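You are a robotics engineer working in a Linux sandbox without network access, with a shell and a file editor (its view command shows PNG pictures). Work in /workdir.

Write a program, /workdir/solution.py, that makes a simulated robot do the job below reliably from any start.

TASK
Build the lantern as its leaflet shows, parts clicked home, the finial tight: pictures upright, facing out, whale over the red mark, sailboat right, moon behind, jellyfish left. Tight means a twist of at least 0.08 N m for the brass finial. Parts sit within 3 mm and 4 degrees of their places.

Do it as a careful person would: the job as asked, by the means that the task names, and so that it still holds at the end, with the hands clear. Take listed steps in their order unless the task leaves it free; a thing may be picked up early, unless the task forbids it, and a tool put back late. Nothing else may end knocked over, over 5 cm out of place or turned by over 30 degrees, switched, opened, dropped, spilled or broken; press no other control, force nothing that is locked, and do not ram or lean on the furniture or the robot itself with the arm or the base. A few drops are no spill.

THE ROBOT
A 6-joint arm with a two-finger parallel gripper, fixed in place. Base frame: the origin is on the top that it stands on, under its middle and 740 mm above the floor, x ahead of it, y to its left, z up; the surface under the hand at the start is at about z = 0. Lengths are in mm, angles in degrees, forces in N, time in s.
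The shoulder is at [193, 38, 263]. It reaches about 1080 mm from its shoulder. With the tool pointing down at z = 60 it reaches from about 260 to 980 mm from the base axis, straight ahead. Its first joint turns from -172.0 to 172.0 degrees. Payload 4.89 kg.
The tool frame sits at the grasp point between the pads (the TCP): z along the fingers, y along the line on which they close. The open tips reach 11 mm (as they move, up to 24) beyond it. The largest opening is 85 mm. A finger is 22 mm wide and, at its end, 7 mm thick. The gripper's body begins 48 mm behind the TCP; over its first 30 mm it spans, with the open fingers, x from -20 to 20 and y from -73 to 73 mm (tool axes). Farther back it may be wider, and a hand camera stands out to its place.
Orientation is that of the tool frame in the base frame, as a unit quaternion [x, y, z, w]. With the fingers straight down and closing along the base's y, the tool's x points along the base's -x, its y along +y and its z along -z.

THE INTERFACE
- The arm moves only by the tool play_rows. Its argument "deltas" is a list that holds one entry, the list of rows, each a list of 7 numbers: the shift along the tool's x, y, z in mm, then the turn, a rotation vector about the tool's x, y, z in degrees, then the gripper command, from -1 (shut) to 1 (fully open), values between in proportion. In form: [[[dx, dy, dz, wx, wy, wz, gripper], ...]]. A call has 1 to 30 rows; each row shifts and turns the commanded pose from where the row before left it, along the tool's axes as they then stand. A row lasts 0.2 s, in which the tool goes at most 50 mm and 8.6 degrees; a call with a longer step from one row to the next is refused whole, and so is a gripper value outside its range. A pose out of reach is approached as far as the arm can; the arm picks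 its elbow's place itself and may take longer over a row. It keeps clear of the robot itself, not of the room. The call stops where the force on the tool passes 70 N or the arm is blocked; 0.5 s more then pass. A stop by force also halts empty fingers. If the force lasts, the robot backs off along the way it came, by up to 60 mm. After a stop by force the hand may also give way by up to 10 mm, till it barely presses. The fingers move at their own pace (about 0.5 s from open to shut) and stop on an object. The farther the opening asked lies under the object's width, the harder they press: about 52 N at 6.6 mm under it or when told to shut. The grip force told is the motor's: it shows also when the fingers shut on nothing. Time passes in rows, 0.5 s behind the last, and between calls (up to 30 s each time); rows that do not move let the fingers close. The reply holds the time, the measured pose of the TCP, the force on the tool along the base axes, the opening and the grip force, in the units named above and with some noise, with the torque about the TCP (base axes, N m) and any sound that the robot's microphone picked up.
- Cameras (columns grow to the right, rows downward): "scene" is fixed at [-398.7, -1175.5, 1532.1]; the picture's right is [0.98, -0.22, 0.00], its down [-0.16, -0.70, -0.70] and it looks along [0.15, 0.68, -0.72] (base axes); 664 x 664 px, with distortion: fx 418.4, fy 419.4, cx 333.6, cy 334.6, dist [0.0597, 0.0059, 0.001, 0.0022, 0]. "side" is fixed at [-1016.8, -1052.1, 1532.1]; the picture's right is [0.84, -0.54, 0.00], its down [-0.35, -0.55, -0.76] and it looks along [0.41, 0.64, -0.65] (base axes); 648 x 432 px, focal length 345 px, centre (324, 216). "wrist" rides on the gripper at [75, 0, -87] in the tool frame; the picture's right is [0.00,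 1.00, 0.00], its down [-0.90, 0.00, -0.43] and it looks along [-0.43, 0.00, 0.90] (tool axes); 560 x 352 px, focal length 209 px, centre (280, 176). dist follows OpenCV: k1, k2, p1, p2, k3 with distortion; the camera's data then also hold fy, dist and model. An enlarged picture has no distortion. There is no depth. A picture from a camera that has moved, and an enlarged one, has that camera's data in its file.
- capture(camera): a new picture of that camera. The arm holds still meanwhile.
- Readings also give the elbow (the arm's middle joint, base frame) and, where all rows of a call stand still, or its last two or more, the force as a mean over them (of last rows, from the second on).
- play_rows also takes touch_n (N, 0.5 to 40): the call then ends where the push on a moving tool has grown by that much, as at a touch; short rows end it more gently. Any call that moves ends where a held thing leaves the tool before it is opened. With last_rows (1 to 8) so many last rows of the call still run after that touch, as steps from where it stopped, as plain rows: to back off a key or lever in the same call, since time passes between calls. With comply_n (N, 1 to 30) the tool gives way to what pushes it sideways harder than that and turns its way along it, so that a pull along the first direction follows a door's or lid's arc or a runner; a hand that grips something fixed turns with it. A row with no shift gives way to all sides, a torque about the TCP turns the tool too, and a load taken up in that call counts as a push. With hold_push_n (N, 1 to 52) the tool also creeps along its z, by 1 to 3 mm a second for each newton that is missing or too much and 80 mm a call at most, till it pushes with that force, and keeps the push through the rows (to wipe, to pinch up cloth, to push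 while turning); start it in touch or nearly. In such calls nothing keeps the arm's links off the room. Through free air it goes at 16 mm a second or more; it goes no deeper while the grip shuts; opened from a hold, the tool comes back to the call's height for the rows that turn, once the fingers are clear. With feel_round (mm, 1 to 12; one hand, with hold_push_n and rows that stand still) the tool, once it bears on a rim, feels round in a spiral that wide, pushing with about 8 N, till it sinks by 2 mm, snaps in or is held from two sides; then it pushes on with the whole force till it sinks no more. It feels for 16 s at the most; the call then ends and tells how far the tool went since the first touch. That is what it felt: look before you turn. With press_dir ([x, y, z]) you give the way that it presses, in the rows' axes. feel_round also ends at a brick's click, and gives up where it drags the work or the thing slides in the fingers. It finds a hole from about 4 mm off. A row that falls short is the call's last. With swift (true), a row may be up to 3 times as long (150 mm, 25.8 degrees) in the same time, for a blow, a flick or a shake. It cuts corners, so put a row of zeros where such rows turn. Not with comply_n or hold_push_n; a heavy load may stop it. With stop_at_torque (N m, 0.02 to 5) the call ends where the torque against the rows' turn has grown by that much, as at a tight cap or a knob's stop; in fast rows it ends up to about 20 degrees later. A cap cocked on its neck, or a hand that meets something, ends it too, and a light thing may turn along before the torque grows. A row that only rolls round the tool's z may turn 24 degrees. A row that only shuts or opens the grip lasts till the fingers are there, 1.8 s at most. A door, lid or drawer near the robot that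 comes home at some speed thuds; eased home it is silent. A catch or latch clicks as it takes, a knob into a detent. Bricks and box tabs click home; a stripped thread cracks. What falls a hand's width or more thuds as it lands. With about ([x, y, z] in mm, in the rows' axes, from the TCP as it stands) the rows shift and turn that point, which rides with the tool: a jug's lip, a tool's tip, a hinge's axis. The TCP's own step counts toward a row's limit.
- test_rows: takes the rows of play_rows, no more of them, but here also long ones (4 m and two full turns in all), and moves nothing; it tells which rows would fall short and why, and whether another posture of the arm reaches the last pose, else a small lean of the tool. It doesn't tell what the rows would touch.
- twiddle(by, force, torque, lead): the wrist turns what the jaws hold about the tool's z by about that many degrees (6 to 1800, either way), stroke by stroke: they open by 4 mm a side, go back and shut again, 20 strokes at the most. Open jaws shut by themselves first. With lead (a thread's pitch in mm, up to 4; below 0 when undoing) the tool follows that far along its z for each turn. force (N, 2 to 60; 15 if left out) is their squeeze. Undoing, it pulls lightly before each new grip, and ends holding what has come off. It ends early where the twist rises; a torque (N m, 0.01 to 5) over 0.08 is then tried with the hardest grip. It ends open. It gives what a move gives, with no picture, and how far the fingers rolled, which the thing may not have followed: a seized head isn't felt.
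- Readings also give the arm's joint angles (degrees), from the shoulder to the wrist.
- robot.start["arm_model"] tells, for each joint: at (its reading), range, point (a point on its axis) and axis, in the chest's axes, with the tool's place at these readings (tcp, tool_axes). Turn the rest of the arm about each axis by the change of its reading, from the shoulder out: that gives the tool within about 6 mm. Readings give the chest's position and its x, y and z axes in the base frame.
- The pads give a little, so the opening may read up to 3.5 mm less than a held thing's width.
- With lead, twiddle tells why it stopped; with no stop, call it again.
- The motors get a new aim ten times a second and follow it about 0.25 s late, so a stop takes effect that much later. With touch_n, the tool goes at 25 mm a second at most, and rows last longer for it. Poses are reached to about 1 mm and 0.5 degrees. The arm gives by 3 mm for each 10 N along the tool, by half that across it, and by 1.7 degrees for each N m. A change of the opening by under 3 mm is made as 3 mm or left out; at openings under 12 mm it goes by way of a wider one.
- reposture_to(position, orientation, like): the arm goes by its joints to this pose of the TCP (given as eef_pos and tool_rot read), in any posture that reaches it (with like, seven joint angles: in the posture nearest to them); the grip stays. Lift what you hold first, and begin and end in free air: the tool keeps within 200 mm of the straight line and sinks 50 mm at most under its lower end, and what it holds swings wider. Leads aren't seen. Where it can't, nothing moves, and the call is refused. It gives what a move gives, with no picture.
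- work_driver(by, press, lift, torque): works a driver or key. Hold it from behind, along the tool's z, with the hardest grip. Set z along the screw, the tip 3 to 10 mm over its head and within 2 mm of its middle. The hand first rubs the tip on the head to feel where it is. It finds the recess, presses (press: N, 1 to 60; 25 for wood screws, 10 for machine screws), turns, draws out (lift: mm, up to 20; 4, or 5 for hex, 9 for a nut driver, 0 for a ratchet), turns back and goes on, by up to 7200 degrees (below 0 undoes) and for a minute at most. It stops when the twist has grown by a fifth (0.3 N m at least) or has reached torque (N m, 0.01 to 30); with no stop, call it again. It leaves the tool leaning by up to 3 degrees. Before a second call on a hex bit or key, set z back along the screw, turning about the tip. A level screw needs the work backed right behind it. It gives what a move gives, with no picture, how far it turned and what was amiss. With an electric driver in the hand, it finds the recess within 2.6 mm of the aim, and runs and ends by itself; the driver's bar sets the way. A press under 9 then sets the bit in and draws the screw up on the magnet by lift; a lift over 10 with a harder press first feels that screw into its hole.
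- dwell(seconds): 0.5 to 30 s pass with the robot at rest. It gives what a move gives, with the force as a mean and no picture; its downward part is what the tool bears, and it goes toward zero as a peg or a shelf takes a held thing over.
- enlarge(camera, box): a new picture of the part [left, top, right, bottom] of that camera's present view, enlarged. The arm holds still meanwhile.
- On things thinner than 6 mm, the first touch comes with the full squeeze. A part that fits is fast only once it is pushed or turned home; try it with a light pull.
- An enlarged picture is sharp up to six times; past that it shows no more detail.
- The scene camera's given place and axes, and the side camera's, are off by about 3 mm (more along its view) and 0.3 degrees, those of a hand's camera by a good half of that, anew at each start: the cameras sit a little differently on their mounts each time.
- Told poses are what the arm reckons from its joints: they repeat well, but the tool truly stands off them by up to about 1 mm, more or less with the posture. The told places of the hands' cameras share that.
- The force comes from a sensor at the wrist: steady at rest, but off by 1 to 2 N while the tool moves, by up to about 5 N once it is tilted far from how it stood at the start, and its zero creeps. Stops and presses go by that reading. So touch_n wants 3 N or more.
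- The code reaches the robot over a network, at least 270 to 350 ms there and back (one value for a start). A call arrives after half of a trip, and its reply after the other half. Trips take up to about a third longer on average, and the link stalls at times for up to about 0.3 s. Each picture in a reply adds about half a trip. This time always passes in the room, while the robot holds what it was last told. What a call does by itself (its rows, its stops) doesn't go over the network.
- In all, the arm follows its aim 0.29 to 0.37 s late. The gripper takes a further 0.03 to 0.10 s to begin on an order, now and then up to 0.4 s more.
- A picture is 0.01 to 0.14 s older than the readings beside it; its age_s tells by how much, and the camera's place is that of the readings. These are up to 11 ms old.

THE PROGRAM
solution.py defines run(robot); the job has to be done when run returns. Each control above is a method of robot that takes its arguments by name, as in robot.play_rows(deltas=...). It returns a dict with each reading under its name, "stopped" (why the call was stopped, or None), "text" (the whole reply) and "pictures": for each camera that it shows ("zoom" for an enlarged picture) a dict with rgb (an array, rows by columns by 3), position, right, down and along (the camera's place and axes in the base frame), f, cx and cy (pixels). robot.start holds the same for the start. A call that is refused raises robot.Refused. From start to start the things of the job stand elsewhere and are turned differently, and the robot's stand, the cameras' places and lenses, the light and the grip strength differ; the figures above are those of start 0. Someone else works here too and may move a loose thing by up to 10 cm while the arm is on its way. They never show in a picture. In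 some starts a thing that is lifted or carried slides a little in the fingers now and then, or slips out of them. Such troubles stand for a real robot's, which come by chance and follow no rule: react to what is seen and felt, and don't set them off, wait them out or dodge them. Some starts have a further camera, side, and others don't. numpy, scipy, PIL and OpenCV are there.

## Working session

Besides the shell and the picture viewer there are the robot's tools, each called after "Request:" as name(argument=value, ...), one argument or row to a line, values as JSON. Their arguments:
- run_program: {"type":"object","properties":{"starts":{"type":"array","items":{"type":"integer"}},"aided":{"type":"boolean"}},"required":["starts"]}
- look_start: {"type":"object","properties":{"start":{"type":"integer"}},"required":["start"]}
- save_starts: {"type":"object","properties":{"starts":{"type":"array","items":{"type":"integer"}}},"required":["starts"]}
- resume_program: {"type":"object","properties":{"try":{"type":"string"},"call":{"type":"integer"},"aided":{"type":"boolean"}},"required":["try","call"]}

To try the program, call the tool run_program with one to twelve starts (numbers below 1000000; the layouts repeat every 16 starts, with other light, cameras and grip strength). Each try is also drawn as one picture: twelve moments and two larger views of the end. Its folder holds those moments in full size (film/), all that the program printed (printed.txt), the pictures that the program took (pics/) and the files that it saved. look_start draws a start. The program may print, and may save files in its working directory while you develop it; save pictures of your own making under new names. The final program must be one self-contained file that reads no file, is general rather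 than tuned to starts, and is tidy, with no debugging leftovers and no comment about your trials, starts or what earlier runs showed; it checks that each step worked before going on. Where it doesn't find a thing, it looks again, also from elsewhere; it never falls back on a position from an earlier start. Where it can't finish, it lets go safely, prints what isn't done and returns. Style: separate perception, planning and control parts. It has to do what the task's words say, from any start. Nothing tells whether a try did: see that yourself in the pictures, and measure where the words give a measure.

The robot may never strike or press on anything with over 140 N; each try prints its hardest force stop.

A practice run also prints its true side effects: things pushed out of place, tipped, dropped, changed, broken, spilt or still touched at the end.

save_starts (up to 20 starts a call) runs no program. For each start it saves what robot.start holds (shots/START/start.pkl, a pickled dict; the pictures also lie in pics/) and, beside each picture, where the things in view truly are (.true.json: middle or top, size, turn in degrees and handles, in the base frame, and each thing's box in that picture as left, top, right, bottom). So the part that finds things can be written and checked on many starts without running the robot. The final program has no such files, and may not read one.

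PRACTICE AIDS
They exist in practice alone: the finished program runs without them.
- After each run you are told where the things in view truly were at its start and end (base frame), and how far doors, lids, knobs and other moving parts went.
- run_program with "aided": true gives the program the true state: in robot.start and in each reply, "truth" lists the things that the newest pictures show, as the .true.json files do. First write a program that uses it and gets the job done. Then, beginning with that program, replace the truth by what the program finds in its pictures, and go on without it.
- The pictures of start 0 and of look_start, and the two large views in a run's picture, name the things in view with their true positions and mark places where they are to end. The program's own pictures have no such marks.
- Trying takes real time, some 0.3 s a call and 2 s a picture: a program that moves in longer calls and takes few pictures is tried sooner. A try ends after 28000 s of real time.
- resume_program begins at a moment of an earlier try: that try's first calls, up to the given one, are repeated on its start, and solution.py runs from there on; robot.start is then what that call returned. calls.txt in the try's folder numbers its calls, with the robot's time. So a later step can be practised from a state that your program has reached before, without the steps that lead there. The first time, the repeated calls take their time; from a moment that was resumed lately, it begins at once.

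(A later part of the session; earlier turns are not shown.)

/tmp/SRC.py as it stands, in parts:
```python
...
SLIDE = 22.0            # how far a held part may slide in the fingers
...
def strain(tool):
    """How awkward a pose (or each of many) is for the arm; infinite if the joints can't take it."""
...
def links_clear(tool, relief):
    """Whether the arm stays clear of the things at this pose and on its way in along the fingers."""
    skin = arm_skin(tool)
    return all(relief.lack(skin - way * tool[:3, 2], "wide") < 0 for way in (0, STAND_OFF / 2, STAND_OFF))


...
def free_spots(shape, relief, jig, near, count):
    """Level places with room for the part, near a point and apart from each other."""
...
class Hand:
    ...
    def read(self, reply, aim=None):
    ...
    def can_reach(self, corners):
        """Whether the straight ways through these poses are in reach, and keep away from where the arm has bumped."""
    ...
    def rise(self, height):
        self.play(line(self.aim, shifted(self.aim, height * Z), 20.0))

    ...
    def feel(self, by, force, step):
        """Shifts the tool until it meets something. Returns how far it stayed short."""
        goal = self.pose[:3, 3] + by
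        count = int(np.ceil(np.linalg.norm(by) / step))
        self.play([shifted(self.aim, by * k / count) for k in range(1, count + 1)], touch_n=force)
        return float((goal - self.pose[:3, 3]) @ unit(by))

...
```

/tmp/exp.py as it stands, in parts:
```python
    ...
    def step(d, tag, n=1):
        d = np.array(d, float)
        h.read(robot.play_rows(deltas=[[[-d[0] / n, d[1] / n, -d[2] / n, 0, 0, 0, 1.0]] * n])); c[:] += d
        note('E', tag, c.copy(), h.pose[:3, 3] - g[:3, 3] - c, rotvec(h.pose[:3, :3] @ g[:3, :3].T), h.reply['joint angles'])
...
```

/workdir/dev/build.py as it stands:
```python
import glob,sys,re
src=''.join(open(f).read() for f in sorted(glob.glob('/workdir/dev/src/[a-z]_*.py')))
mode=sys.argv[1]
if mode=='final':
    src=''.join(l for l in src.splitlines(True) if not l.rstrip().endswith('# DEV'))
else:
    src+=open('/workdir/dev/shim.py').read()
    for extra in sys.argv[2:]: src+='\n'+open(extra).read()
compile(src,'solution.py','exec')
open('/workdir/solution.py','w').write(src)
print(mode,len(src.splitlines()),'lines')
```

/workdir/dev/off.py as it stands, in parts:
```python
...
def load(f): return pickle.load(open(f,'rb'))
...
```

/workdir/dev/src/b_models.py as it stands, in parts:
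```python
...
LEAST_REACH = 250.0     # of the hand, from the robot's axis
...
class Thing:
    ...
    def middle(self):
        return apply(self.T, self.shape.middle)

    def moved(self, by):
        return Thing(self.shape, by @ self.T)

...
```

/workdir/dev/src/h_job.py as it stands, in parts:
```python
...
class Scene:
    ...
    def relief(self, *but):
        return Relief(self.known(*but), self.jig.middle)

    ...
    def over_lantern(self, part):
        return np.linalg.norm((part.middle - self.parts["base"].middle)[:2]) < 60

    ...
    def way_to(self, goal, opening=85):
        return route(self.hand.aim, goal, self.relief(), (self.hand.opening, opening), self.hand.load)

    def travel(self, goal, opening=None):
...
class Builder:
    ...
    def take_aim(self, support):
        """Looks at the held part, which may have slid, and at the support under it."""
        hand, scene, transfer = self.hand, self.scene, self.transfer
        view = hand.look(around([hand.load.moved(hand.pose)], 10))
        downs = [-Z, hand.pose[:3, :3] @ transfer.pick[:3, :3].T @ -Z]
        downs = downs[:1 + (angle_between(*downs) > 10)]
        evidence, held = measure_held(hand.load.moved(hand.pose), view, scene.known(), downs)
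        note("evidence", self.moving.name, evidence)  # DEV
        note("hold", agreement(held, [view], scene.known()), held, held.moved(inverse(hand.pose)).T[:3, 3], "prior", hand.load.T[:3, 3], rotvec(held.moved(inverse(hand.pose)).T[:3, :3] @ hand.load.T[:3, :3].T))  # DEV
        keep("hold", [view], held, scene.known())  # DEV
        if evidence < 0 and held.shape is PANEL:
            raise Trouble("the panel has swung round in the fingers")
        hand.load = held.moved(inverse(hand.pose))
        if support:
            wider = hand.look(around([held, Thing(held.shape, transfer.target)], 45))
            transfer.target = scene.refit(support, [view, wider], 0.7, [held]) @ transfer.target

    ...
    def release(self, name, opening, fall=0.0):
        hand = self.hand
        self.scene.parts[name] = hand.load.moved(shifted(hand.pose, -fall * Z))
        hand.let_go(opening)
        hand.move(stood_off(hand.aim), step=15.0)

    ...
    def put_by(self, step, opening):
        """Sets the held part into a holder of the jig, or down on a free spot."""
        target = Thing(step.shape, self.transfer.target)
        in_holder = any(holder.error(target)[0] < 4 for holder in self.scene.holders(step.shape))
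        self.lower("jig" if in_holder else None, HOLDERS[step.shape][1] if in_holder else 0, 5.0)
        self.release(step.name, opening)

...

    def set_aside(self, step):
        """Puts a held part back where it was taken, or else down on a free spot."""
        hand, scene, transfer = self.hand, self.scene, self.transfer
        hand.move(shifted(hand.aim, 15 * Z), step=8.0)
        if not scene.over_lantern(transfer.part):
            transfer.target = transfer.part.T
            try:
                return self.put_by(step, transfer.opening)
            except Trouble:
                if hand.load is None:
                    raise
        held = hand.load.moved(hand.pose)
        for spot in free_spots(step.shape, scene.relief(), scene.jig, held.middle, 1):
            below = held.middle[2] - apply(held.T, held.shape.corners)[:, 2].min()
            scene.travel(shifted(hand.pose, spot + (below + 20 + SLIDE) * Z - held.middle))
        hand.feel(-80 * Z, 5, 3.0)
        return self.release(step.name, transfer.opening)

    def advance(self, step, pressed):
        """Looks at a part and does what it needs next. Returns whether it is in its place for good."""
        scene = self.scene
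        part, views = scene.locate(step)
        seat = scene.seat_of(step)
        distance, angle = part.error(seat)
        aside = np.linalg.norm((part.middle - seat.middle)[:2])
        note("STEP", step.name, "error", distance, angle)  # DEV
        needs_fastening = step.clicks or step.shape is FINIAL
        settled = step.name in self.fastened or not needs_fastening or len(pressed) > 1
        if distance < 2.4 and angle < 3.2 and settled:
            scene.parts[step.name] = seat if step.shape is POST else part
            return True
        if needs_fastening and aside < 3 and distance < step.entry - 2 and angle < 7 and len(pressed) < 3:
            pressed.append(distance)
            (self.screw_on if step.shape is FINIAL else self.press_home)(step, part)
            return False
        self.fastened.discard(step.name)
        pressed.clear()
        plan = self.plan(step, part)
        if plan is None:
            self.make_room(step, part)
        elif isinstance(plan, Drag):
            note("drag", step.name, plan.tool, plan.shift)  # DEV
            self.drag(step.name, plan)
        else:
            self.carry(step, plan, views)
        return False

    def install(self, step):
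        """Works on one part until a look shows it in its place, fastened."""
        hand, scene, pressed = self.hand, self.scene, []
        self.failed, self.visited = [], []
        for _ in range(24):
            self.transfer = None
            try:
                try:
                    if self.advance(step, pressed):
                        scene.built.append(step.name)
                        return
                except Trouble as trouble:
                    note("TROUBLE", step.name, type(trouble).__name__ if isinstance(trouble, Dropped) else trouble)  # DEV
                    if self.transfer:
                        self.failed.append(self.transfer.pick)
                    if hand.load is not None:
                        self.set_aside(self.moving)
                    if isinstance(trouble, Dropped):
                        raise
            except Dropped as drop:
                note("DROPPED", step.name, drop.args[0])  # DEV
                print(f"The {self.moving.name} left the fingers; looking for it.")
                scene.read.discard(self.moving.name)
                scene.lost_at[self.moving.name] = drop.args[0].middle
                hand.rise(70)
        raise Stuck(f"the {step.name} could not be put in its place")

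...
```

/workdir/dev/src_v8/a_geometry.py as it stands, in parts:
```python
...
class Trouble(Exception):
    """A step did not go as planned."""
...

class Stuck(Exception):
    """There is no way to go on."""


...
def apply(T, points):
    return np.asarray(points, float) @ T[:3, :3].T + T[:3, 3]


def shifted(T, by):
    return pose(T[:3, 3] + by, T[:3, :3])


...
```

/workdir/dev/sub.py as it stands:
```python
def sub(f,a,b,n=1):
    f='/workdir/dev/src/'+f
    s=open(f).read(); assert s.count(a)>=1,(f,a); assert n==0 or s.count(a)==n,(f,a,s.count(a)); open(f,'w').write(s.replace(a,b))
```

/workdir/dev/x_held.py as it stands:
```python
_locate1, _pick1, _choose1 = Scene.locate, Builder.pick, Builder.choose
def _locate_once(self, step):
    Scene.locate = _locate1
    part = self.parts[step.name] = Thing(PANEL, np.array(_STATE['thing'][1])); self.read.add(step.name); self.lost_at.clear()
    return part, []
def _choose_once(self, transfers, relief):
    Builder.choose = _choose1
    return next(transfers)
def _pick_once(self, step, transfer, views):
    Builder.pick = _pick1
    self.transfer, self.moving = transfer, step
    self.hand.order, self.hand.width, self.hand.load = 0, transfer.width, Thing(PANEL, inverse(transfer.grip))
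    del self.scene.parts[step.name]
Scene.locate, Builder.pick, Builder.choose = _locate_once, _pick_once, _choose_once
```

```bash
cd /workdir/dev; grep -n "^LEAST_REACH\|LEAST_REACH =" src/*.py; python3 - <<'E'
exec(open('sub.py').read())
sub('a_geometry.py','''class Stuck(Exception):''','''class Swung(Trouble):
    """The held part has turned too far between the pads to be set into anything."""


class Stuck(Exception):''')
sub('h_job.py','''raise Trouble("the panel has swung round in the fingers")''','''raise Swung("the panel has swung round in the fingers")''')
s=open('src/h_job.py').read()
a=s.index('    def set_aside(self, step):'); b=s.index('    def advance(self')
s=s[:a]+'''    def set_aside(self, step, back=True):
        """Puts a held part back where it was taken, or else down on a free spot."""
        hand, scene, transfer = self.hand, self.scene, self.transfer
        hand.rise(15)
        if back and not scene.over_lantern(transfer.part):
            transfer.target = transfer.part.T
            try:
                return self.put_by(step, transfer.opening)
            except Trouble:
                if hand.load is None:
                    raise
        held = hand.load.moved(hand.pose)
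        below = held.middle[2] - apply(held.T, held.shape.corners)[:, 2].min()
        for spot in free_spots(step.shape, scene.relief(), scene.jig, held.middle, 12):
            low = shifted(hand.pose, spot + below * Z - held.middle)
            high = shifted(low, (20 + SLIDE) * Z)
            roomy = np.hypot(*spot[:2]) > LEAST_REACH + 100 and links_clear(low, scene.relief())
            if roomy and np.isfinite(strain(low)) and hand.can_reach(scene.way_to(high) + [low]):
                scene.travel(high)
                hand.feel(-80 * Z, 5, 3.0)
                return self.release(step.name, transfer.opening)
        raise Stuck(f"there is no room to put the {step.name} down")

'''+s[b:]
open('src/h_job.py','w').write(s)
sub('h_job.py','''                        self.set_aside(self.moving)
''','''                        self.set_aside(self.moving, back=not isinstance(trouble, Swung))
''')
E
python3 build.py dev x_resume.py x_held.py
```

```text
src/b_models.py:167:LEAST_REACH = 250.0     # of the hand, from the robot's axis
dev 2287 lines
```

Request:
resume_program(
  try="033_start125",
  call=333,
  aided=true,
)

```text
start 125: the program ran to its end; ended at 896 s after 83 calls; force stops 0; side effects: none; picture: runs/035_start125/film.png
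truly, at the start (base frame, mm): whale panel middle [200.0, -255.0, 53.0], turned -90.0 degrees; sailboat panel middle [310.0, -365.0, 53.0], turned -90.0 degrees; moon panel middle [200.0, -365.0, 53.0], turned -90.0 degrees; jellyfish panel middle [310.0, -255.0, 53.0], turned -90.0 degrees; lantern top frame middle [323.0, -620.0, 24.0], turned -90.0 degrees; led puck middle [225.0, -605.0, 21.0], turned -90.0 degrees; grooved post middle [307.0, -712.0, 63.0], turned -90.0 degrees; grooved post middle [307.0, -758.0, 63.0], turned -90.0 degrees; grooved post middle [353.0, -712.0, 63.0], turned -90.0 degrees; grooved post middle [353.0, -758.0, 63.0], turned -90.0 degrees; lantern roof middle [210.0, -722.0, 40.0], turned -90.0 degrees; brass finial middle [165.0, -637.0, 21.0], turned 98.0 degrees; lantern leaflet middle [556.0, -514.0, 133.0], turned -88.0 degrees; slotted jig plate middle [265.0, -490.0, 12.0], turned -90.0 degrees; lantern base middle [235.0, -490.0, 18.0], turned -90.0 degrees
truly, at the end (base frame, mm): whale panel middle [194.0, -490.0, 71.0], turned -89.0 degrees; sailboat panel middle [310.0, -365.0, 53.0], turned -90.0 degrees; moon panel middle [200.0, -365.0, 53.0], turned -90.0 degrees; jellyfish panel middle [310.0, -255.0, 53.0], turned -90.0 degrees; lantern top frame middle [327.0, -621.0, 24.0], turned -90.0 degrees; led puck middle [235.0, -490.0, 28.0], turned -9.0 degrees; grooved post middle [193.0, -449.0, 70.0], turned -89.0 degrees; grooved post middle [194.0, -531.0, 70.0], turned -90.0 degrees; grooved post middle [275.0, -449.0, 70.0], turned -89.0 degrees; grooved post middle [276.0, -531.0, 70.0], turned -89.0 degrees; lantern roof middle [210.0, -723.0, 40.0], turned -91.0 degrees; brass finial middle [165.0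, -637.0, 21.0], turned 98.0 degrees; lantern leaflet middle [556.0, -514.0, 133.0], turned -88.0 degrees; lantern base middle [235.0, -490.0, 18.0], turned -89.0 degrees; slotted jig plate middle [265.0, -490.0, 12.0], turned -90.0 degrees
The whale panel left the fingers; looking for it.
Stopped: end of the test.
Not done: sailboat panel, moon panel, jellyfish panel, top frame, roof, finial
```

```bash
cd /workdir/dev; grep -v '^      \.' ../runs/035_start125/log.txt | grep -E '^(carry|TROUBLE|drag|STEP|DROPPED|evidence)' | cut -c1-120; cp -r src src_v9; python3 mkresume.py ../runs/033_start122/k065_search_roof.pkl roof; python3 build.py dev x_resume.py
```

```text
STEP whale panel error 235.24 0.12
carry whale panel [193.6 -489.2 71.0 y180.0 t0.0] tool <193.6 -489.2 116.0 lean0 roll-0>
evidence whale panel -0.23
TROUBLE whale panel the panel has swung round in the fingers
DROPPED whale panel [94.6 -491.6 86.6 y179.7 t1.6]
STEP whale panel error 107.65 179.72
carry whale panel [275.6 -489.3 106.0 y-0.0 t0.0] tool <275.6 -481.0 148.4 lean36 roll11>
evidence whale panel 0.38
STEP whale panel error 82.06 0.01
carry whale panel [193.4 -490.4 71.0 y-179.5 t0.0] tool <193.4 -490.4 116.1 lean0 roll-1>
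evidence whale panel 0.28
STEP whale panel error 0.97 0.11
dev 2272 lines
```

Request:
resume_program(
  try="033_start122",
  call=497,
  aided=true,
)

```text
start 122: the program ran to its end; ended at 1115 s after 53 calls; force stops 0; side effects: none; picture: runs/036_start122/film.png
truly, at the start (base frame, mm): whale panel middle [200.0, -255.0, 53.0], turned -90.0 degrees; sailboat panel middle [310.0, -365.0, 53.0], turned -90.0 degrees; moon panel middle [200.0, -365.0, 53.0], turned -90.0 degrees; jellyfish panel middle [310.0, -255.0, 53.0], turned -90.0 degrees; lantern top frame middle [323.0, -620.0, 24.0], turned -90.0 degrees; led puck middle [223.0, -591.0, 21.0], turned -170.0 degrees; grooved post middle [307.0, -712.0, 63.0], turned -90.0 degrees; grooved post middle [307.0, -758.0, 63.0], turned -90.0 degrees; grooved post middle [353.0, -712.0, 63.0], turned -90.0 degrees; grooved post middle [353.0, -758.0, 63.0], turned -90.0 degrees; lantern roof middle [187.0, -692.0, 40.0], turned 0.0 degrees; brass finial middle [167.0, -605.0, 21.0], turned -90.0 degrees; lantern base middle [235.0, -490.0, 18.0], turned -90.0 degrees; slotted jig plate middle [265.0, -490.0, 12.0], turned -90.0 degrees
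truly, at the end (base frame, mm): whale panel middle [193.0, -490.0, 71.0], turned -90.0 degrees; sailboat panel middle [234.0, -530.0, 71.0], turned 0.0 degrees; moon panel middle [276.0, -489.0, 71.0], turned 90.0 degrees; jellyfish panel middle [235.0, -449.0, 71.0], turned -180.0 degrees; lantern top frame middle [234.0, -489.0, 121.0], turned -90.0 degrees; led puck middle [234.0, -490.0, 28.0], turned -177.0 degrees; grooved post middle [193.0, -449.0, 70.0], turned -90.0 degrees; grooved post middle [193.0, -531.0, 70.0], turned -90.0 degrees; grooved post middle [275.0, -449.0, 70.0], turned -90.0 degrees; grooved post middle [275.0, -530.0, 70.0], turned -91.0 degrees; lantern roof middle [234.0, -489.0, 149.0], turned 0.0 degrees; brass finial middle [145.0, -606.0, 19.0], turned -66.0 degrees; lantern base middle [234.0, -490.0, 18.0], turned -90.0 degrees; slotted jig plate middle [265.0, -490.0, 12.0], turned -90.0 degrees; lantern leaflet middle [521.0, -460.0, 133.0], turned -88.0 degrees
Stopped: end of the test.
Not done: finial
```

```bash
cd /workdir/dev; python3 mkresume.py ../runs/033_start123/k057_search_top_frame.pkl "top frame"; python3 build.py dev x_resume.py
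```

```text
dev 2272 lines
```

Request:
resume_program(
  try="033_start123",
  call=459,
  aided=true,
)

```text
start 123: the program ran to its end; ended at 1140 s after 91 calls; force stops 0; side effects: none; picture: runs/037_start123/film.png
truly, at the start (base frame, mm): whale panel middle [200.0, -255.0, 53.0], turned -90.0 degrees; sailboat panel middle [310.0, -365.0, 53.0], turned -90.0 degrees; moon panel middle [200.0, -365.0, 53.0], turned -90.0 degrees; jellyfish panel middle [310.0, -255.0, 53.0], turned -90.0 degrees; lantern top frame middle [323.0, -620.0, 24.0], turned -90.0 degrees; led puck middle [229.0, -659.0, 21.0], turned 165.0 degrees; grooved post middle [307.0, -712.0, 63.0], turned -90.0 degrees; grooved post middle [307.0, -758.0, 63.0], turned -90.0 degrees; grooved post middle [353.0, -712.0, 63.0], turned -90.0 degrees; grooved post middle [353.0, -758.0, 63.0], turned -90.0 degrees; lantern roof middle [191.0, -796.0, 39.0], turned 142.0 degrees; brass finial middle [127.0, -642.0, 11.0], turned 81.0 degrees; lantern base middle [235.0, -490.0, 18.0], turned -90.0 degrees; slotted jig plate middle [265.0, -490.0, 12.0], turned -90.0 degrees
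truly, at the end (base frame, mm): whale panel middle [193.0, -489.0, 71.0], turned -90.0 degrees; sailboat panel middle [234.0, -530.0, 71.0], turned 0.0 degrees; moon panel middle [275.0, -489.0, 71.0], turned 90.0 degrees; jellyfish panel middle [234.0, -449.0, 71.0], turned -180.0 degrees; lantern top frame middle [234.0, -489.0, 121.0], turned -90.0 degrees; led puck middle [234.0, -488.0, 28.0], turned 168.0 degrees; grooved post middle [193.0, -448.0, 70.0], turned -90.0 degrees; grooved post middle [193.0, -530.0, 70.0], turned -90.0 degrees; grooved post middle [275.0, -448.0, 70.0], turned -90.0 degrees; grooved post middle [275.0, -530.0, 70.0], turned -90.0 degrees; lantern roof middle [191.0, -798.0, 39.0], turned 142.0 degrees; brass finial middle [127.0, -642.0, 11.0], turned 81.0 degrees; lantern base middle [234.0, -489.0, 18.0], turned -90.0 degrees; slotted jig plate middle [265.0, -490.0, 12.0], turned -90.0 degrees; lantern leaflet middle [523.0, -504.0, 133.0], turned -93.0 degrees
Stopped: end of the test.
Not done: roof, finial
```

```bash
cd /workdir/dev; python3 build.py final; cp ../solution.py final_v2.py; awk 'length>120 {print "long", FNR}' ../solution.py; grep -n "note(\|keep(\|DEV\|truth\|open(\|pickle\|note_" ../solution.py; python3 -m pyflakes ../solution.py 2>&1 | head; python3 - <<'E'
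import ast,re
src=open('/workdir/solution.py').read(); t=ast.parse(src)
names=[n.name for n in ast.walk(t) if isinstance(n,(ast.FunctionDef,ast.ClassDef))]+[x.id for n in t.body if isinstance(n,ast.Assign) for tg in n.targets for x in ast.walk(tg) if isinstance(x,ast.Name)]
print('unused:',[n for n in set(names) if len(re.findall(r'\b'+n+r'\b',src))<2])
ns={}; exec(compile(src,'s','exec'),ns); print('loads', 'run' in ns)
E
```

```text
final 2174 lines
python3.13: No module named pyflakes
unused: ['run']
loads True
```

Request:
run_program(
  starts=[210,211,212,213,214,215,216,217,218,219],
)

```text
start 210: the program ran to its end; ended at 1112 s after 473 calls; force stops 0; side effects: none; picture: runs/038_start210/film.png
truly, at the start (base frame, mm): whale panel middle [200.0, -255.0, 53.0], turned -90.0 degrees; sailboat panel middle [310.0, -365.0, 53.0], turned -90.0 degrees; moon panel middle [200.0, -365.0, 53.0], turned -90.0 degrees; jellyfish panel middle [310.0, -255.0, 53.0], turned -90.0 degrees; lantern top frame middle [323.0, -620.0, 24.0], turned -90.0 degrees; led puck middle [134.0, -490.0, 17.0], turned 54.0 degrees; grooved post middle [307.0, -712.0, 63.0], turned -90.0 degrees; grooved post middle [307.0, -758.0, 63.0], turned -90.0 degrees; grooved post middle [353.0, -712.0, 63.0], turned -90.0 degrees; grooved post middle [353.0, -758.0, 63.0], turned -90.0 degrees; lantern roof middle [133.0, -765.0, 38.0], turned -14.0 degrees; brass finial middle [238.0, -602.0, 21.0], turned -92.0 degrees; lantern leaflet middle [528.0, -408.0, 133.0], turned -97.0 degrees
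truly, at the end (base frame, mm): whale panel middle [194.0, -489.0, 71.0], turned -91.0 degrees; sailboat panel middle [234.0, -531.0, 71.0], turned -1.0 degrees; moon panel middle [276.0, -490.0, 71.0], turned 89.0 degrees; jellyfish panel middle [236.0, -449.0, 71.0], turned 179.0 degrees; lantern top frame middle [235.0, -490.0, 121.0], turned -90.0 degrees; led puck middle [235.0, -490.0, 28.0], turned 52.0 degrees; grooved post middle [195.0, -448.0, 70.0], turned -91.0 degrees; grooved post middle [193.0, -530.0, 70.0], turned -91.0 degrees; grooved post middle [277.0, -450.0, 70.0], turned -91.0 degrees; grooved post middle [275.0, -532.0, 70.0], turned -91.0 degrees; lantern roof middle [235.0, -490.0, 149.0], turned -1.0 degrees; brass finial middle [235.0, -490.0, 181.0], turned -90.0 degrees; lantern base middle [235.0, -490.0, 18.0], turned -91.0 degrees; slotted jig plate middle [265.0, -490.0, 12.0], turned -90.0 degrees; lantern leaflet middle [528.0, -408.0, 133.0], turned -97.0 degrees
The lantern is built.

start 211: the program ran to its end; ended at 1186 s after 498 calls; force stops 0; side effects: none; picture: runs/038_start211/film.png
truly, at the start (base frame, mm): whale panel middle [200.0, -255.0, 53.0], turned -90.0 degrees; sailboat panel middle [310.0, -365.0, 53.0], turned -90.0 degrees; moon panel middle [200.0, -365.0, 53.0], turned -90.0 degrees; jellyfish panel middle [310.0, -255.0, 53.0], turned -90.0 degrees; lantern top frame middle [323.0, -620.0, 24.0], turned -90.0 degrees; led puck middle [138.0, -487.0, 19.0], turned 164.0 degrees; grooved post middle [307.0, -712.0, 63.0], turned -90.0 degrees; grooved post middle [307.0, -758.0, 63.0], turned -90.0 degrees; grooved post middle [353.0, -712.0, 63.0], turned -90.0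 degrees; grooved post middle [353.0, -758.0, 63.0], turned -90.0 degrees; lantern roof middle [140.0, -803.0, 38.0], turned -121.0 degrees; brass finial middle [127.0, -570.0, 11.0], turned 93.0 degrees; lantern leaflet middle [535.0, -531.0, 133.0], turned -99.0 degrees
truly, at the end (base frame, mm): whale panel middle [194.0, -490.0, 71.0], turned -90.0 degrees; sailboat panel middle [235.0, -531.0, 71.0], turned 0.0 degrees; moon panel middle [277.0, -489.0, 71.0], turned 90.0 degrees; jellyfish panel middle [236.0, -448.0, 71.0], turned -180.0 degrees; lantern top frame middle [235.0, -489.0, 121.0], turned -90.0 degrees; led puck middle [235.0, -489.0, 28.0], turned 165.0 degrees; grooved post middle [194.0, -448.0, 70.0], turned -90.0 degrees; grooved post middle [194.0, -530.0, 70.0], turned -90.0 degrees; grooved post middle [276.0, -448.0, 70.0], turned -90.0 degrees; grooved post middle [276.0, -530.0, 70.0], turned -90.0 degrees; lantern roof middle [235.0, -489.0, 149.0], turned -90.0 degrees; brass finial middle [235.0, -489.0, 181.0], turned 83.0 degrees; lantern base middle [235.0, -489.0, 18.0], turned -90.0 degrees; slotted jig plate middle [265.0, -490.0, 12.0], turned -90.0 degrees; lantern leaflet middle [535.0, -531.0, 133.0], turned -99.0 degrees
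The lantern is built.

start 212: the program ran to its end; ended at 1218 s after 514 calls; force stops 0; side effects: none; picture: runs/038_start212/film.png
truly, at the start (base frame, mm): whale panel middle [200.0, -255.0, 53.0], turned -90.0 degrees; sailboat panel middle [310.0, -365.0, 53.0], turned -90.0 degrees; moon panel middle [200.0, -365.0, 53.0], turned -90.0 degrees; jellyfish panel middle [310.0, -255.0, 53.0], turned -90.0 degrees; lantern top frame middle [323.0, -620.0, 24.0], turned -90.0 degrees; led puck middle [149.0, -299.0, 21.0], turned -125.0 degrees; grooved post middle [307.0, -712.0, 63.0], turned -90.0 degrees; grooved post middle [307.0, -758.0, 63.0], turned -90.0 degrees; grooved post middle [353.0, -712.0, 63.0], turned -90.0 degrees; grooved post middle [353.0, -758.0, 63.0], turned -90.0 degrees; lantern roof middle [186.0, -787.0, 40.0], turned 106.0 degrees; brass finial middle [112.0, -666.0, 9.0], turned -143.0 degrees; lantern base middle [235.0, -490.0, 18.0], turned -90.0 degrees; slotted jig plate middle [265.0, -490.0, 12.0], turned -90.0 degrees; lantern leaflet middle [529.0, -591.0, 133.0], turned -82.0 degrees
truly, at the end (base frame, mm): whale panel middle [194.0, -489.0, 71.0], turned -91.0 degrees; sailboat panel middle [234.0, -531.0, 71.0], turned -1.0 degrees; moon panel middle [276.0, -491.0, 71.0], turned 89.0 degrees; jellyfish panel middle [236.0, -449.0, 71.0], turned 179.0 degrees; lantern top frame middle [235.0, -490.0, 121.0], turned -91.0 degrees; led puck middle [235.0, -490.0, 28.0], turned -127.0 degrees; grooved post middle [195.0, -448.0, 70.0], turned -92.0 degrees; grooved post middle [193.0, -530.0, 70.0], turned -92.0 degrees; grooved post middle [277.0, -450.0, 70.0], turned -91.0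 degrees; grooved post middle [275.0, -532.0, 70.0], turned -91.0 degrees; lantern roof middle [235.0, -490.0, 149.0], turned 89.0 degrees; brass finial middle [235.0, -490.0, 181.0], turned -54.0 degrees; lantern base middle [235.0, -490.0, 18.0], turned -91.0 degrees; slotted jig plate middle [265.0, -490.0, 12.0], turned -90.0 degrees; lantern leaflet middle [529.0, -591.0, 133.0], turned -82.0 degrees
The sailboat panel left the fingers; looking for it.
The roof left the fingers; looking for it.
The lantern is built.

start 213: the program ran to its end; ended at 1058 s after 472 calls; force stops 0; side effects: none; picture: runs/038_start213/film.png
truly, at the start (base frame, mm): whale panel middle [200.0, -255.0, 53.0], turned -90.0 degrees; sailboat panel middle [310.0, -365.0, 53.0], turned -90.0 degrees; moon panel middle [200.0, -365.0, 53.0], turned -90.0 degrees; jellyfish panel middle [310.0, -255.0, 53.0], turned -90.0 degrees; lantern top frame middle [323.0, -620.0, 24.0], turned -90.0 degrees; led puck middle [139.0, -370.0, 19.0], turned 92.0 degrees; grooved post middle [307.0, -712.0, 63.0], turned -90.0 degrees; grooved post middle [307.0, -758.0, 63.0], turned -90.0 degrees; grooved post middle [353.0, -712.0, 63.0], turned -90.0 degrees; grooved post middle [353.0, -758.0, 63.0], turned -90.0 degrees; lantern roof middle [193.0, -780.0, 40.0], turned -40.0 degrees; brass finial middle [165.0, -588.0, 21.0], turned -105.0 degrees; lantern leaflet middle [513.0, -439.0, 133.0], turned -87.0 degrees
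truly, at the end (base frame, mm): whale panel middle [194.0, -489.0, 71.0], turned -91.0 degrees; sailboat panel middle [235.0, -531.0, 71.0], turned -1.0 degrees; moon panel middle [276.0, -490.0, 71.0], turned 89.0 degrees; jellyfish panel middle [236.0, -449.0, 71.0], turned 179.0 degrees; lantern top frame middle [235.0, -490.0, 121.0], turned -91.0 degrees; led puck middle [235.0, -490.0, 28.0], turned 90.0 degrees; grooved post middle [195.0, -448.0, 70.0], turned -91.0 degrees; grooved post middle [193.0, -530.0, 70.0], turned -91.0 degrees; grooved post middle [277.0, -450.0, 70.0], turned -91.0 degrees; grooved post middle [275.0, -532.0, 70.0], turned -91.0 degrees; lantern roof middle [235.0, -490.0, 149.0], turned -1.0 degrees; brass finial middle [235.0, -490.0, 181.0], turned -105.0 degrees; lantern base middle [235.0, -490.0, 18.0], turned -91.0 degrees; slotted jig plate middle [265.0, -490.0, 12.0], turned -90.0 degrees; lantern leaflet middle [513.0, -439.0, 133.0], turned -87.0 degrees
The lantern is built.

start 214: the program ran to its end; ended at 1112 s after 466 calls; force stops 0; side effects: none; picture: runs/038_start214/film.png
truly, at the start (base frame, mm): whale panel middle [200.0, -255.0, 53.0], turned -90.0 degrees; sailboat panel middle [310.0, -365.0, 53.0], turned -90.0 degrees; moon panel middle [200.0, -365.0, 53.0], turned -90.0 degrees; jellyfish panel middle [310.0, -255.0, 53.0], turned -90.0 degrees; lantern top frame middle [323.0, -620.0, 24.0], turned -90.0 degrees; led puck middle [225.0, -605.0, 21.0], turned -90.0 degrees; grooved post middle [307.0, -712.0, 63.0], turned -90.0 degrees; grooved post middle [307.0, -758.0, 63.0], turned -90.0 degrees; grooved post middle [353.0, -712.0, 63.0], turned -90.0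 degrees; grooved post middle [353.0, -758.0, 63.0], turned -90.0 degrees; lantern roof middle [205.0, -779.0, 40.0], turned -38.0 degrees; brass finial middle [97.0, -585.0, 9.0], turned -176.0 degrees; lantern leaflet middle [557.0, -449.0, 133.0], turned -88.0 degrees; lantern base middle [235.0, -490.0, 18.0], turned -90.0 degrees; slotted jig plate middle [265.0, -490.0, 12.0], turned -90.0 degrees
truly, at the end (base frame, mm): whale panel middle [194.0, -489.0, 71.0], turned -91.0 degrees; sailboat panel middle [234.0, -531.0, 71.0], turned -1.0 degrees; moon panel middle [276.0, -491.0, 71.0], turned 89.0 degrees; jellyfish panel middle [236.0, -449.0, 71.0], turned 179.0 degrees; lantern top frame middle [235.0, -490.0, 121.0], turned -91.0 degrees; led puck middle [235.0, -490.0, 28.0], turned -91.0 degrees; grooved post middle [195.0, -448.0, 70.0], turned -92.0 degrees; grooved post middle [193.0, -530.0, 70.0], turned -91.0 degrees; grooved post middle [277.0, -450.0, 70.0], turned -91.0 degrees; grooved post middle [275.0, -532.0, 70.0], turned -91.0 degrees; lantern roof middle [235.0, -490.0, 149.0], turned -1.0 degrees; brass finial middle [235.0, -490.0, 181.0], turned -51.0 degrees; lantern base middle [235.0, -490.0, 18.0], turned -91.0 degrees; slotted jig plate middle [265.0, -490.0, 12.0], turned -90.0 degrees; lantern leaflet middle [557.0, -449.0, 133.0], turned -88.0 degrees
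The lantern is built.

start 215: the program ran to its end; ended at 1419 s after 605 calls; force stops 0; side effects: none; picture: runs/038_start215/film.png
truly, at the start (base frame, mm): whale panel middle [200.0, -255.0, 53.0], turned -90.0 degrees; sailboat panel middle [310.0, -365.0, 53.0], turned -90.0 degrees; moon panel middle [200.0, -365.0, 53.0], turned -90.0 degrees; jellyfish panel middle [310.0, -255.0, 53.0], turned -90.0 degrees; lantern top frame middle [323.0, -620.0, 24.0], turned -90.0 degrees; led puck middle [137.0, -470.0, 18.0], turned -165.0 degrees; grooved post middle [307.0, -712.0, 63.0], turned -90.0 degrees; grooved post middle [307.0, -758.0, 63.0], turned -90.0 degrees; grooved post middle [353.0, -712.0, 63.0], turned -90.0 degrees; grooved post middle [353.0, -758.0, 63.0], turned -90.0 degrees; lantern roof middle [182.0, -803.0, 38.0], turned -36.0 degrees; brass finial middle [109.0, -582.0, 9.0], turned -18.0 degrees
truly, at the end (base frame, mm): whale panel middle [194.0, -489.0, 71.0], turned -90.0 degrees; sailboat panel middle [234.0, -530.0, 71.0], turned -1.0 degrees; moon panel middle [276.0, -490.0, 71.0], turned 89.0 degrees; jellyfish panel middle [235.0, -448.0, 71.0], turned 180.0 degrees; lantern top frame middle [234.0, -489.0, 121.0], turned -90.0 degrees; led puck middle [235.0, -489.0, 28.0], turned -166.0 degrees; grooved post middle [194.0, -448.0, 70.0], turned -91.0 degrees; grooved post middle [193.0, -530.0, 70.0], turned -91.0 degrees; grooved post middle [276.0, -449.0, 70.0], turned -90.0 degrees; grooved post middle [275.0, -531.0, 70.0], turned -89.0 degrees; lantern roof middle [234.0, -489.0, 149.0], turned 0.0 degrees; brass finial middle [234.0, -489.0, 181.0], turned 42.0 degrees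; lantern base middle [235.0, -489.0, 18.0], turned -90.0 degrees; slotted jig plate middle [265.0, -490.0, 12.0], turned -90.0 degrees; lantern leaflet middle [537.0, -489.0, 133.0], turned -94.0 degrees
The post 2 left the fingers; looking for it.
The finial left the fingers; looking for it.
The finial left the fingers; looking for it.
The lantern is built.

start 216: the program ran to its end; ended at 1034 s after 429 calls; force stops 0; side effects: none; picture: runs/038_start216/film.png
truly, at the start (base frame, mm): whale panel middle [200.0, -255.0, 53.0], turned -90.0 degrees; sailboat panel middle [310.0, -365.0, 53.0], turned -90.0 degrees; moon panel middle [200.0, -365.0, 53.0], turned -90.0 degrees; jellyfish panel middle [310.0, -255.0, 53.0], turned -90.0 degrees; lantern top frame middle [323.0, -620.0, 24.0], turned -90.0 degrees; led puck middle [150.0, -638.0, 21.0], turned -102.0 degrees; grooved post middle [307.0, -712.0, 63.0], turned -90.0 degrees; grooved post middle [307.0, -758.0, 63.0], turned -90.0 degrees; grooved post middle [353.0, -712.0, 63.0], turned -90.0 degrees; grooved post middle [353.0, -758.0, 63.0], turned -90.0 degrees; lantern roof middle [207.0, -769.0, 40.0], turned 97.0 degrees; brass finial middle [224.0, -669.0, 21.0], turned -152.0 degrees
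truly, at the end (base frame, mm): whale panel middle [194.0, -489.0, 71.0], turned -91.0 degrees; sailboat panel middle [235.0, -530.0, 71.0], turned 0.0 degrees; moon panel middle [276.0, -490.0, 71.0], turned 90.0 degrees; jellyfish panel middle [236.0, -448.0, 71.0], turned 179.0 degrees; lantern top frame middle [236.0, -489.0, 121.0], turned -90.0 degrees; grooved post middle [195.0, -448.0, 70.0], turned -91.0 degrees; grooved post middle [194.0, -530.0, 70.0], turned -91.0 degrees; grooved post middle [277.0, -449.0, 70.0], turned -90.0 degrees; grooved post middle [276.0, -531.0, 70.0], turned -91.0 degrees; lantern roof middle [236.0, -489.0, 149.0], turned 90.0 degrees; brass finial middle [236.0, -489.0, 181.0], turned -150.0 degrees; lantern base middle [236.0, -489.0, 18.0], turned -91.0 degrees; slotted jig plate middle [265.0, -490.0, 12.0], turned -90.0 degrees; lantern leaflet middle [563.0, -478.0, 133.0], turned -89.0 degrees
The lantern is built.

start 217: the program ran to its end; ended at 1097 s after 462 calls; force stops 0; side effects: none; picture: runs/038_start217/film.png
truly, at the start (base frame, mm): whale panel middle [200.0, -255.0, 53.0], turned -90.0 degrees; sailboat panel middle [310.0, -365.0, 53.0], turned -90.0 degrees; moon panel middle [200.0, -365.0, 53.0], turned -90.0 degrees; jellyfish panel middle [310.0, -255.0, 53.0], turned -90.0 degrees; lantern top frame middle [323.0, -620.0, 24.0], turned -90.0 degrees; led puck middle [225.0, -605.0, 21.0], turned -90.0 degrees; grooved post middle [307.0, -712.0, 63.0], turned -90.0 degrees; grooved post middle [307.0, -758.0, 63.0], turned -90.0 degrees; grooved post middle [353.0, -712.0, 63.0], turned -90.0 degrees; grooved post middle [353.0, -758.0, 63.0], turned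 -90.0 degrees; lantern roof middle [140.0, -802.0, 38.0], turned -105.0 degrees; brass finial middle [175.0, -579.0, 21.0], turned -29.0 degrees
truly, at the end (base frame, mm): whale panel middle [194.0, -489.0, 71.0], turned -91.0 degrees; sailboat panel middle [235.0, -531.0, 71.0], turned -1.0 degrees; moon panel middle [276.0, -490.0, 71.0], turned 89.0 degrees; jellyfish panel middle [236.0, -449.0, 71.0], turned 179.0 degrees; lantern top frame middle [235.0, -490.0, 121.0], turned -90.0 degrees; led puck middle [235.0, -490.0, 28.0], turned -91.0 degrees; grooved post middle [195.0, -448.0, 70.0], turned -91.0 degrees; grooved post middle [193.0, -530.0, 70.0], turned -91.0 degrees; grooved post middle [277.0, -450.0, 70.0], turned -91.0 degrees; grooved post middle [275.0, -532.0, 70.0], turned -91.0 degrees; lantern roof middle [235.0, -490.0, 149.0], turned -91.0 degrees; brass finial middle [235.0, -490.0, 181.0], turned -24.0 degrees; lantern base middle [235.0, -490.0, 18.0], turned -91.0 degrees; slotted jig plate middle [265.0, -490.0, 12.0], turned -90.0 degrees; lantern leaflet middle [511.0, -537.0, 133.0], turned -89.0 degrees
The lantern is built.

start 218: the program ran to its end; ended at 1070 s after 456 calls; force stops 0; side effects: none; picture: runs/038_start218/film.png
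truly, at the start (base frame, mm): whale panel middle [200.0, -255.0, 53.0], turned -90.0 degrees; sailboat panel middle [310.0, -365.0, 53.0], turned -90.0 degrees; moon panel middle [200.0, -365.0, 53.0], turned -90.0 degrees; jellyfish panel middle [310.0, -255.0, 53.0], turned -90.0 degrees; lantern top frame middle [323.0, -620.0, 24.0], turned -90.0 degrees; led puck middle [223.0, -591.0, 21.0], turned -170.0 degrees; grooved post middle [307.0, -712.0, 63.0], turned -90.0 degrees; grooved post middle [307.0, -758.0, 63.0], turned -90.0 degrees; grooved post middle [353.0, -712.0, 63.0], turned -90.0 degrees; grooved post middle [353.0, -758.0, 63.0], turned -90.0 degrees; lantern roof middle [187.0, -692.0, 40.0], turned 0.0 degrees; brass finial middle [167.0, -605.0, 21.0], turned -90.0 degrees
truly, at the end (base frame, mm): whale panel middle [193.0, -489.0, 71.0], turned -90.0 degrees; sailboat panel middle [234.0, -530.0, 71.0], turned 0.0 degrees; moon panel middle [275.0, -489.0, 71.0], turned 90.0 degrees; jellyfish panel middle [235.0, -448.0, 71.0], turned -180.0 degrees; lantern top frame middle [234.0, -489.0, 121.0], turned -89.0 degrees; led puck middle [234.0, -488.0, 28.0], turned -170.0 degrees; grooved post middle [193.0, -448.0, 70.0], turned -90.0 degrees; grooved post middle [193.0, -530.0, 70.0], turned -90.0 degrees; grooved post middle [275.0, -448.0, 70.0], turned -90.0 degrees; grooved post middle [275.0, -530.0, 70.0], turned -90.0 degrees; lantern roof middle [234.0, -489.0, 149.0], turned 1.0 degrees; brass finial middle [234.0, -489.0, 181.0], turned -86.0 degrees; lantern base middle [234.0, -489.0, 18.0], turned -90.0 degrees; slotted jig plate middle [265.0, -490.0, 12.0], turned -90.0 degrees; lantern leaflet middle [521.0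, -460.0, 133.0], turned -88.0 degrees
The post 2 left the fingers; looking for it.
The lantern is built.

start 219: the program ran to its end; ended at 1013 s after 437 calls; force stops 0; side effects: none; picture: runs/038_start219/film.png
truly, at the start (base frame, mm): whale panel middle [200.0, -255.0, 53.0], turned -90.0 degrees; sailboat panel middle [310.0, -365.0, 53.0], turned -90.0 degrees; moon panel middle [200.0, -365.0, 53.0], turned -90.0 degrees; jellyfish panel middle [310.0, -255.0, 53.0], turned -90.0 degrees; lantern top frame middle [323.0, -620.0, 24.0], turned -90.0 degrees; led puck middle [229.0, -659.0, 21.0], turned 165.0 degrees; grooved post middle [307.0, -712.0, 63.0], turned -90.0 degrees; grooved post middle [307.0, -758.0, 63.0], turned -90.0 degrees; grooved post middle [353.0, -712.0, 63.0], turned -90.0 degrees; grooved post middle [353.0, -758.0, 63.0], turned -90.0 degrees; lantern roof middle [191.0, -796.0, 39.0], turned 142.0 degrees; brass finial middle [127.0, -642.0, 11.0], turned 81.0 degrees
truly, at the end (base frame, mm): whale panel middle [194.0, -489.0, 71.0], turned -91.0 degrees; sailboat panel middle [234.0, -531.0, 71.0], turned -1.0 degrees; jellyfish panel middle [236.0, -449.0, 71.0], turned 179.0 degrees; lantern top frame middle [235.0, -490.0, 121.0], turned -91.0 degrees; led puck middle [235.0, -490.0, 28.0], turned 164.0 degrees; grooved post middle [195.0, -448.0, 70.0], turned -91.0 degrees; grooved post middle [193.0, -530.0, 70.0], turned -92.0 degrees; grooved post middle [277.0, -450.0, 70.0], turned -91.0 degrees; grooved post middle [275.0, -532.0, 70.0], turned -91.0 degrees; lantern roof middle [235.0, -490.0, 149.0], turned 179.0 degrees; brass finial middle [235.0, -490.0, 181.0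], turned 66.0 degrees; lantern base middle [235.0, -490.0, 18.0], turned -91.0 degrees; slotted jig plate middle [265.0, -490.0, 12.0], turned -90.0 degrees; lantern leaflet middle [523.0, -504.0, 133.0], turned -93.0 degrees
The lantern is built.
```

```bash
cd /workdir; cmp dev/final_v2.py solution.py && echo same; ls; cat dev/t31.py; ls -d */038* 2>/dev/null
```

```text
same
dev
pics
runs
shots
solution.py
start0
# contact sheet of a run's own pictures: t31.py run first last [cols]
import sys,glob,cv2,numpy as np,json
d='/workdir/runs/'+sys.argv[1]; a,b=int(sys.argv[2]),int(sys.argv[3]); cols=int(sys.argv[4]) if len(sys.argv)>4 else 7
fs=sorted(glob.glob(d+'/pics/*.png'),key=lambda f:int(f.split('/')[-1].split('_')[0]))
fs=[f for f in fs if not f.split('/')[-1].startswith('000')]
calls=[l.split() for l in open(d+'/calls.txt') if l.split()[3] in('enlarge','capture')]
ims=[]
for f,c in zip(fs,calls):
    if a<=int(c[0])<=b:
        im=cv2.resize(cv2.imread(f),(280,176),interpolation=cv2.INTER_AREA); cv2.putText(im,c[0],(2,14),0,.5,(0,0,255),2); ims.append(im)
M=np.zeros(((len(ims)+cols-1)//cols*176,cols*280,3),np.uint8)
for k,i in enumerate(ims): M[k//cols*176:k//cols*176+176,k%cols*280:k%cols*280+280]=i
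cv2.imwrite('/tmp/m.png',M); print(len(ims))
runs/038_start210
runs/038_start211
runs/038_start212
runs/038_start213
runs/038_start214
runs/038_start215
runs/038_start216
runs/038_start217
runs/038_start218
runs/038_start219
```

```bash
cd /workdir; ls runs/038_start216 runs/038_start216/film; cat runs/038_start216/printed.txt | tail -30; echo; cat runs/038_start219/printed.txt | tail -30; grep -n -E "enlarge|capture" runs/038_start216/calls.txt | awk '{print $1}' | tr '\n' ' '
```

```text
runs/038_start216:
calls.txt
film
film.png
pics
printed.txt
solution.py

runs/038_start216/film:
00_0s.png
01_62s.png
02_88s.png
03_127s.png
04_185s.png
05_257s.png
06_321s.png
07_443s.png
08_618s.png
09_808s.png
10_910s.png
11_1034s.png
The lantern is built.

The lantern is built.
2:2 4:4 6:6 8:8 10:10 13:13 16:16 19:19 22:22 24:24 29:29 35:35 36:36 52:52 54:54 57:57 59:59 64:64 70:70 71:71 88:88 90:90 93:93 95:95 99:99 105:105 106:106 119:119 121:121 124:124 126:126 131:131 137:137 138:138 154:154 156:156 159:159 161:161 166:166 175:175 176:176 193:193 195:195 198:198 200:200 204:204 211:211 212:212 221:221 223:223 226:226 228:228 231:231 233:233 236:236 238:238 242:242 248:248 249:249 258:258 260:260 263:263 265:265 269:269 279:279 280:280 288:288 290:290 293:293 295:295 299:299 306:306 307:307 315:315 317:317 320:320 322:322 326:326 332:332 333:333 340:340 342:342 345:345 347:347 351:351 358:358 359:359 372:372 374:374 377:377 379:379 384:384 390:390 391:391 399:399 401:401 425:425 427:427 
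```

```bash
cd /workdir; head -5 runs/038_start216/calls.txt; cd dev; python3 t31.py 038_start216 1 430 10; cp /tmp/m.png /tmp/m216.png
```

```text
1 4.2 s play_rows
2 4.7 s enlarge
3 8.7 s play_rows
4 9.2 s enlarge
5 13.2 s play_rows
98
```

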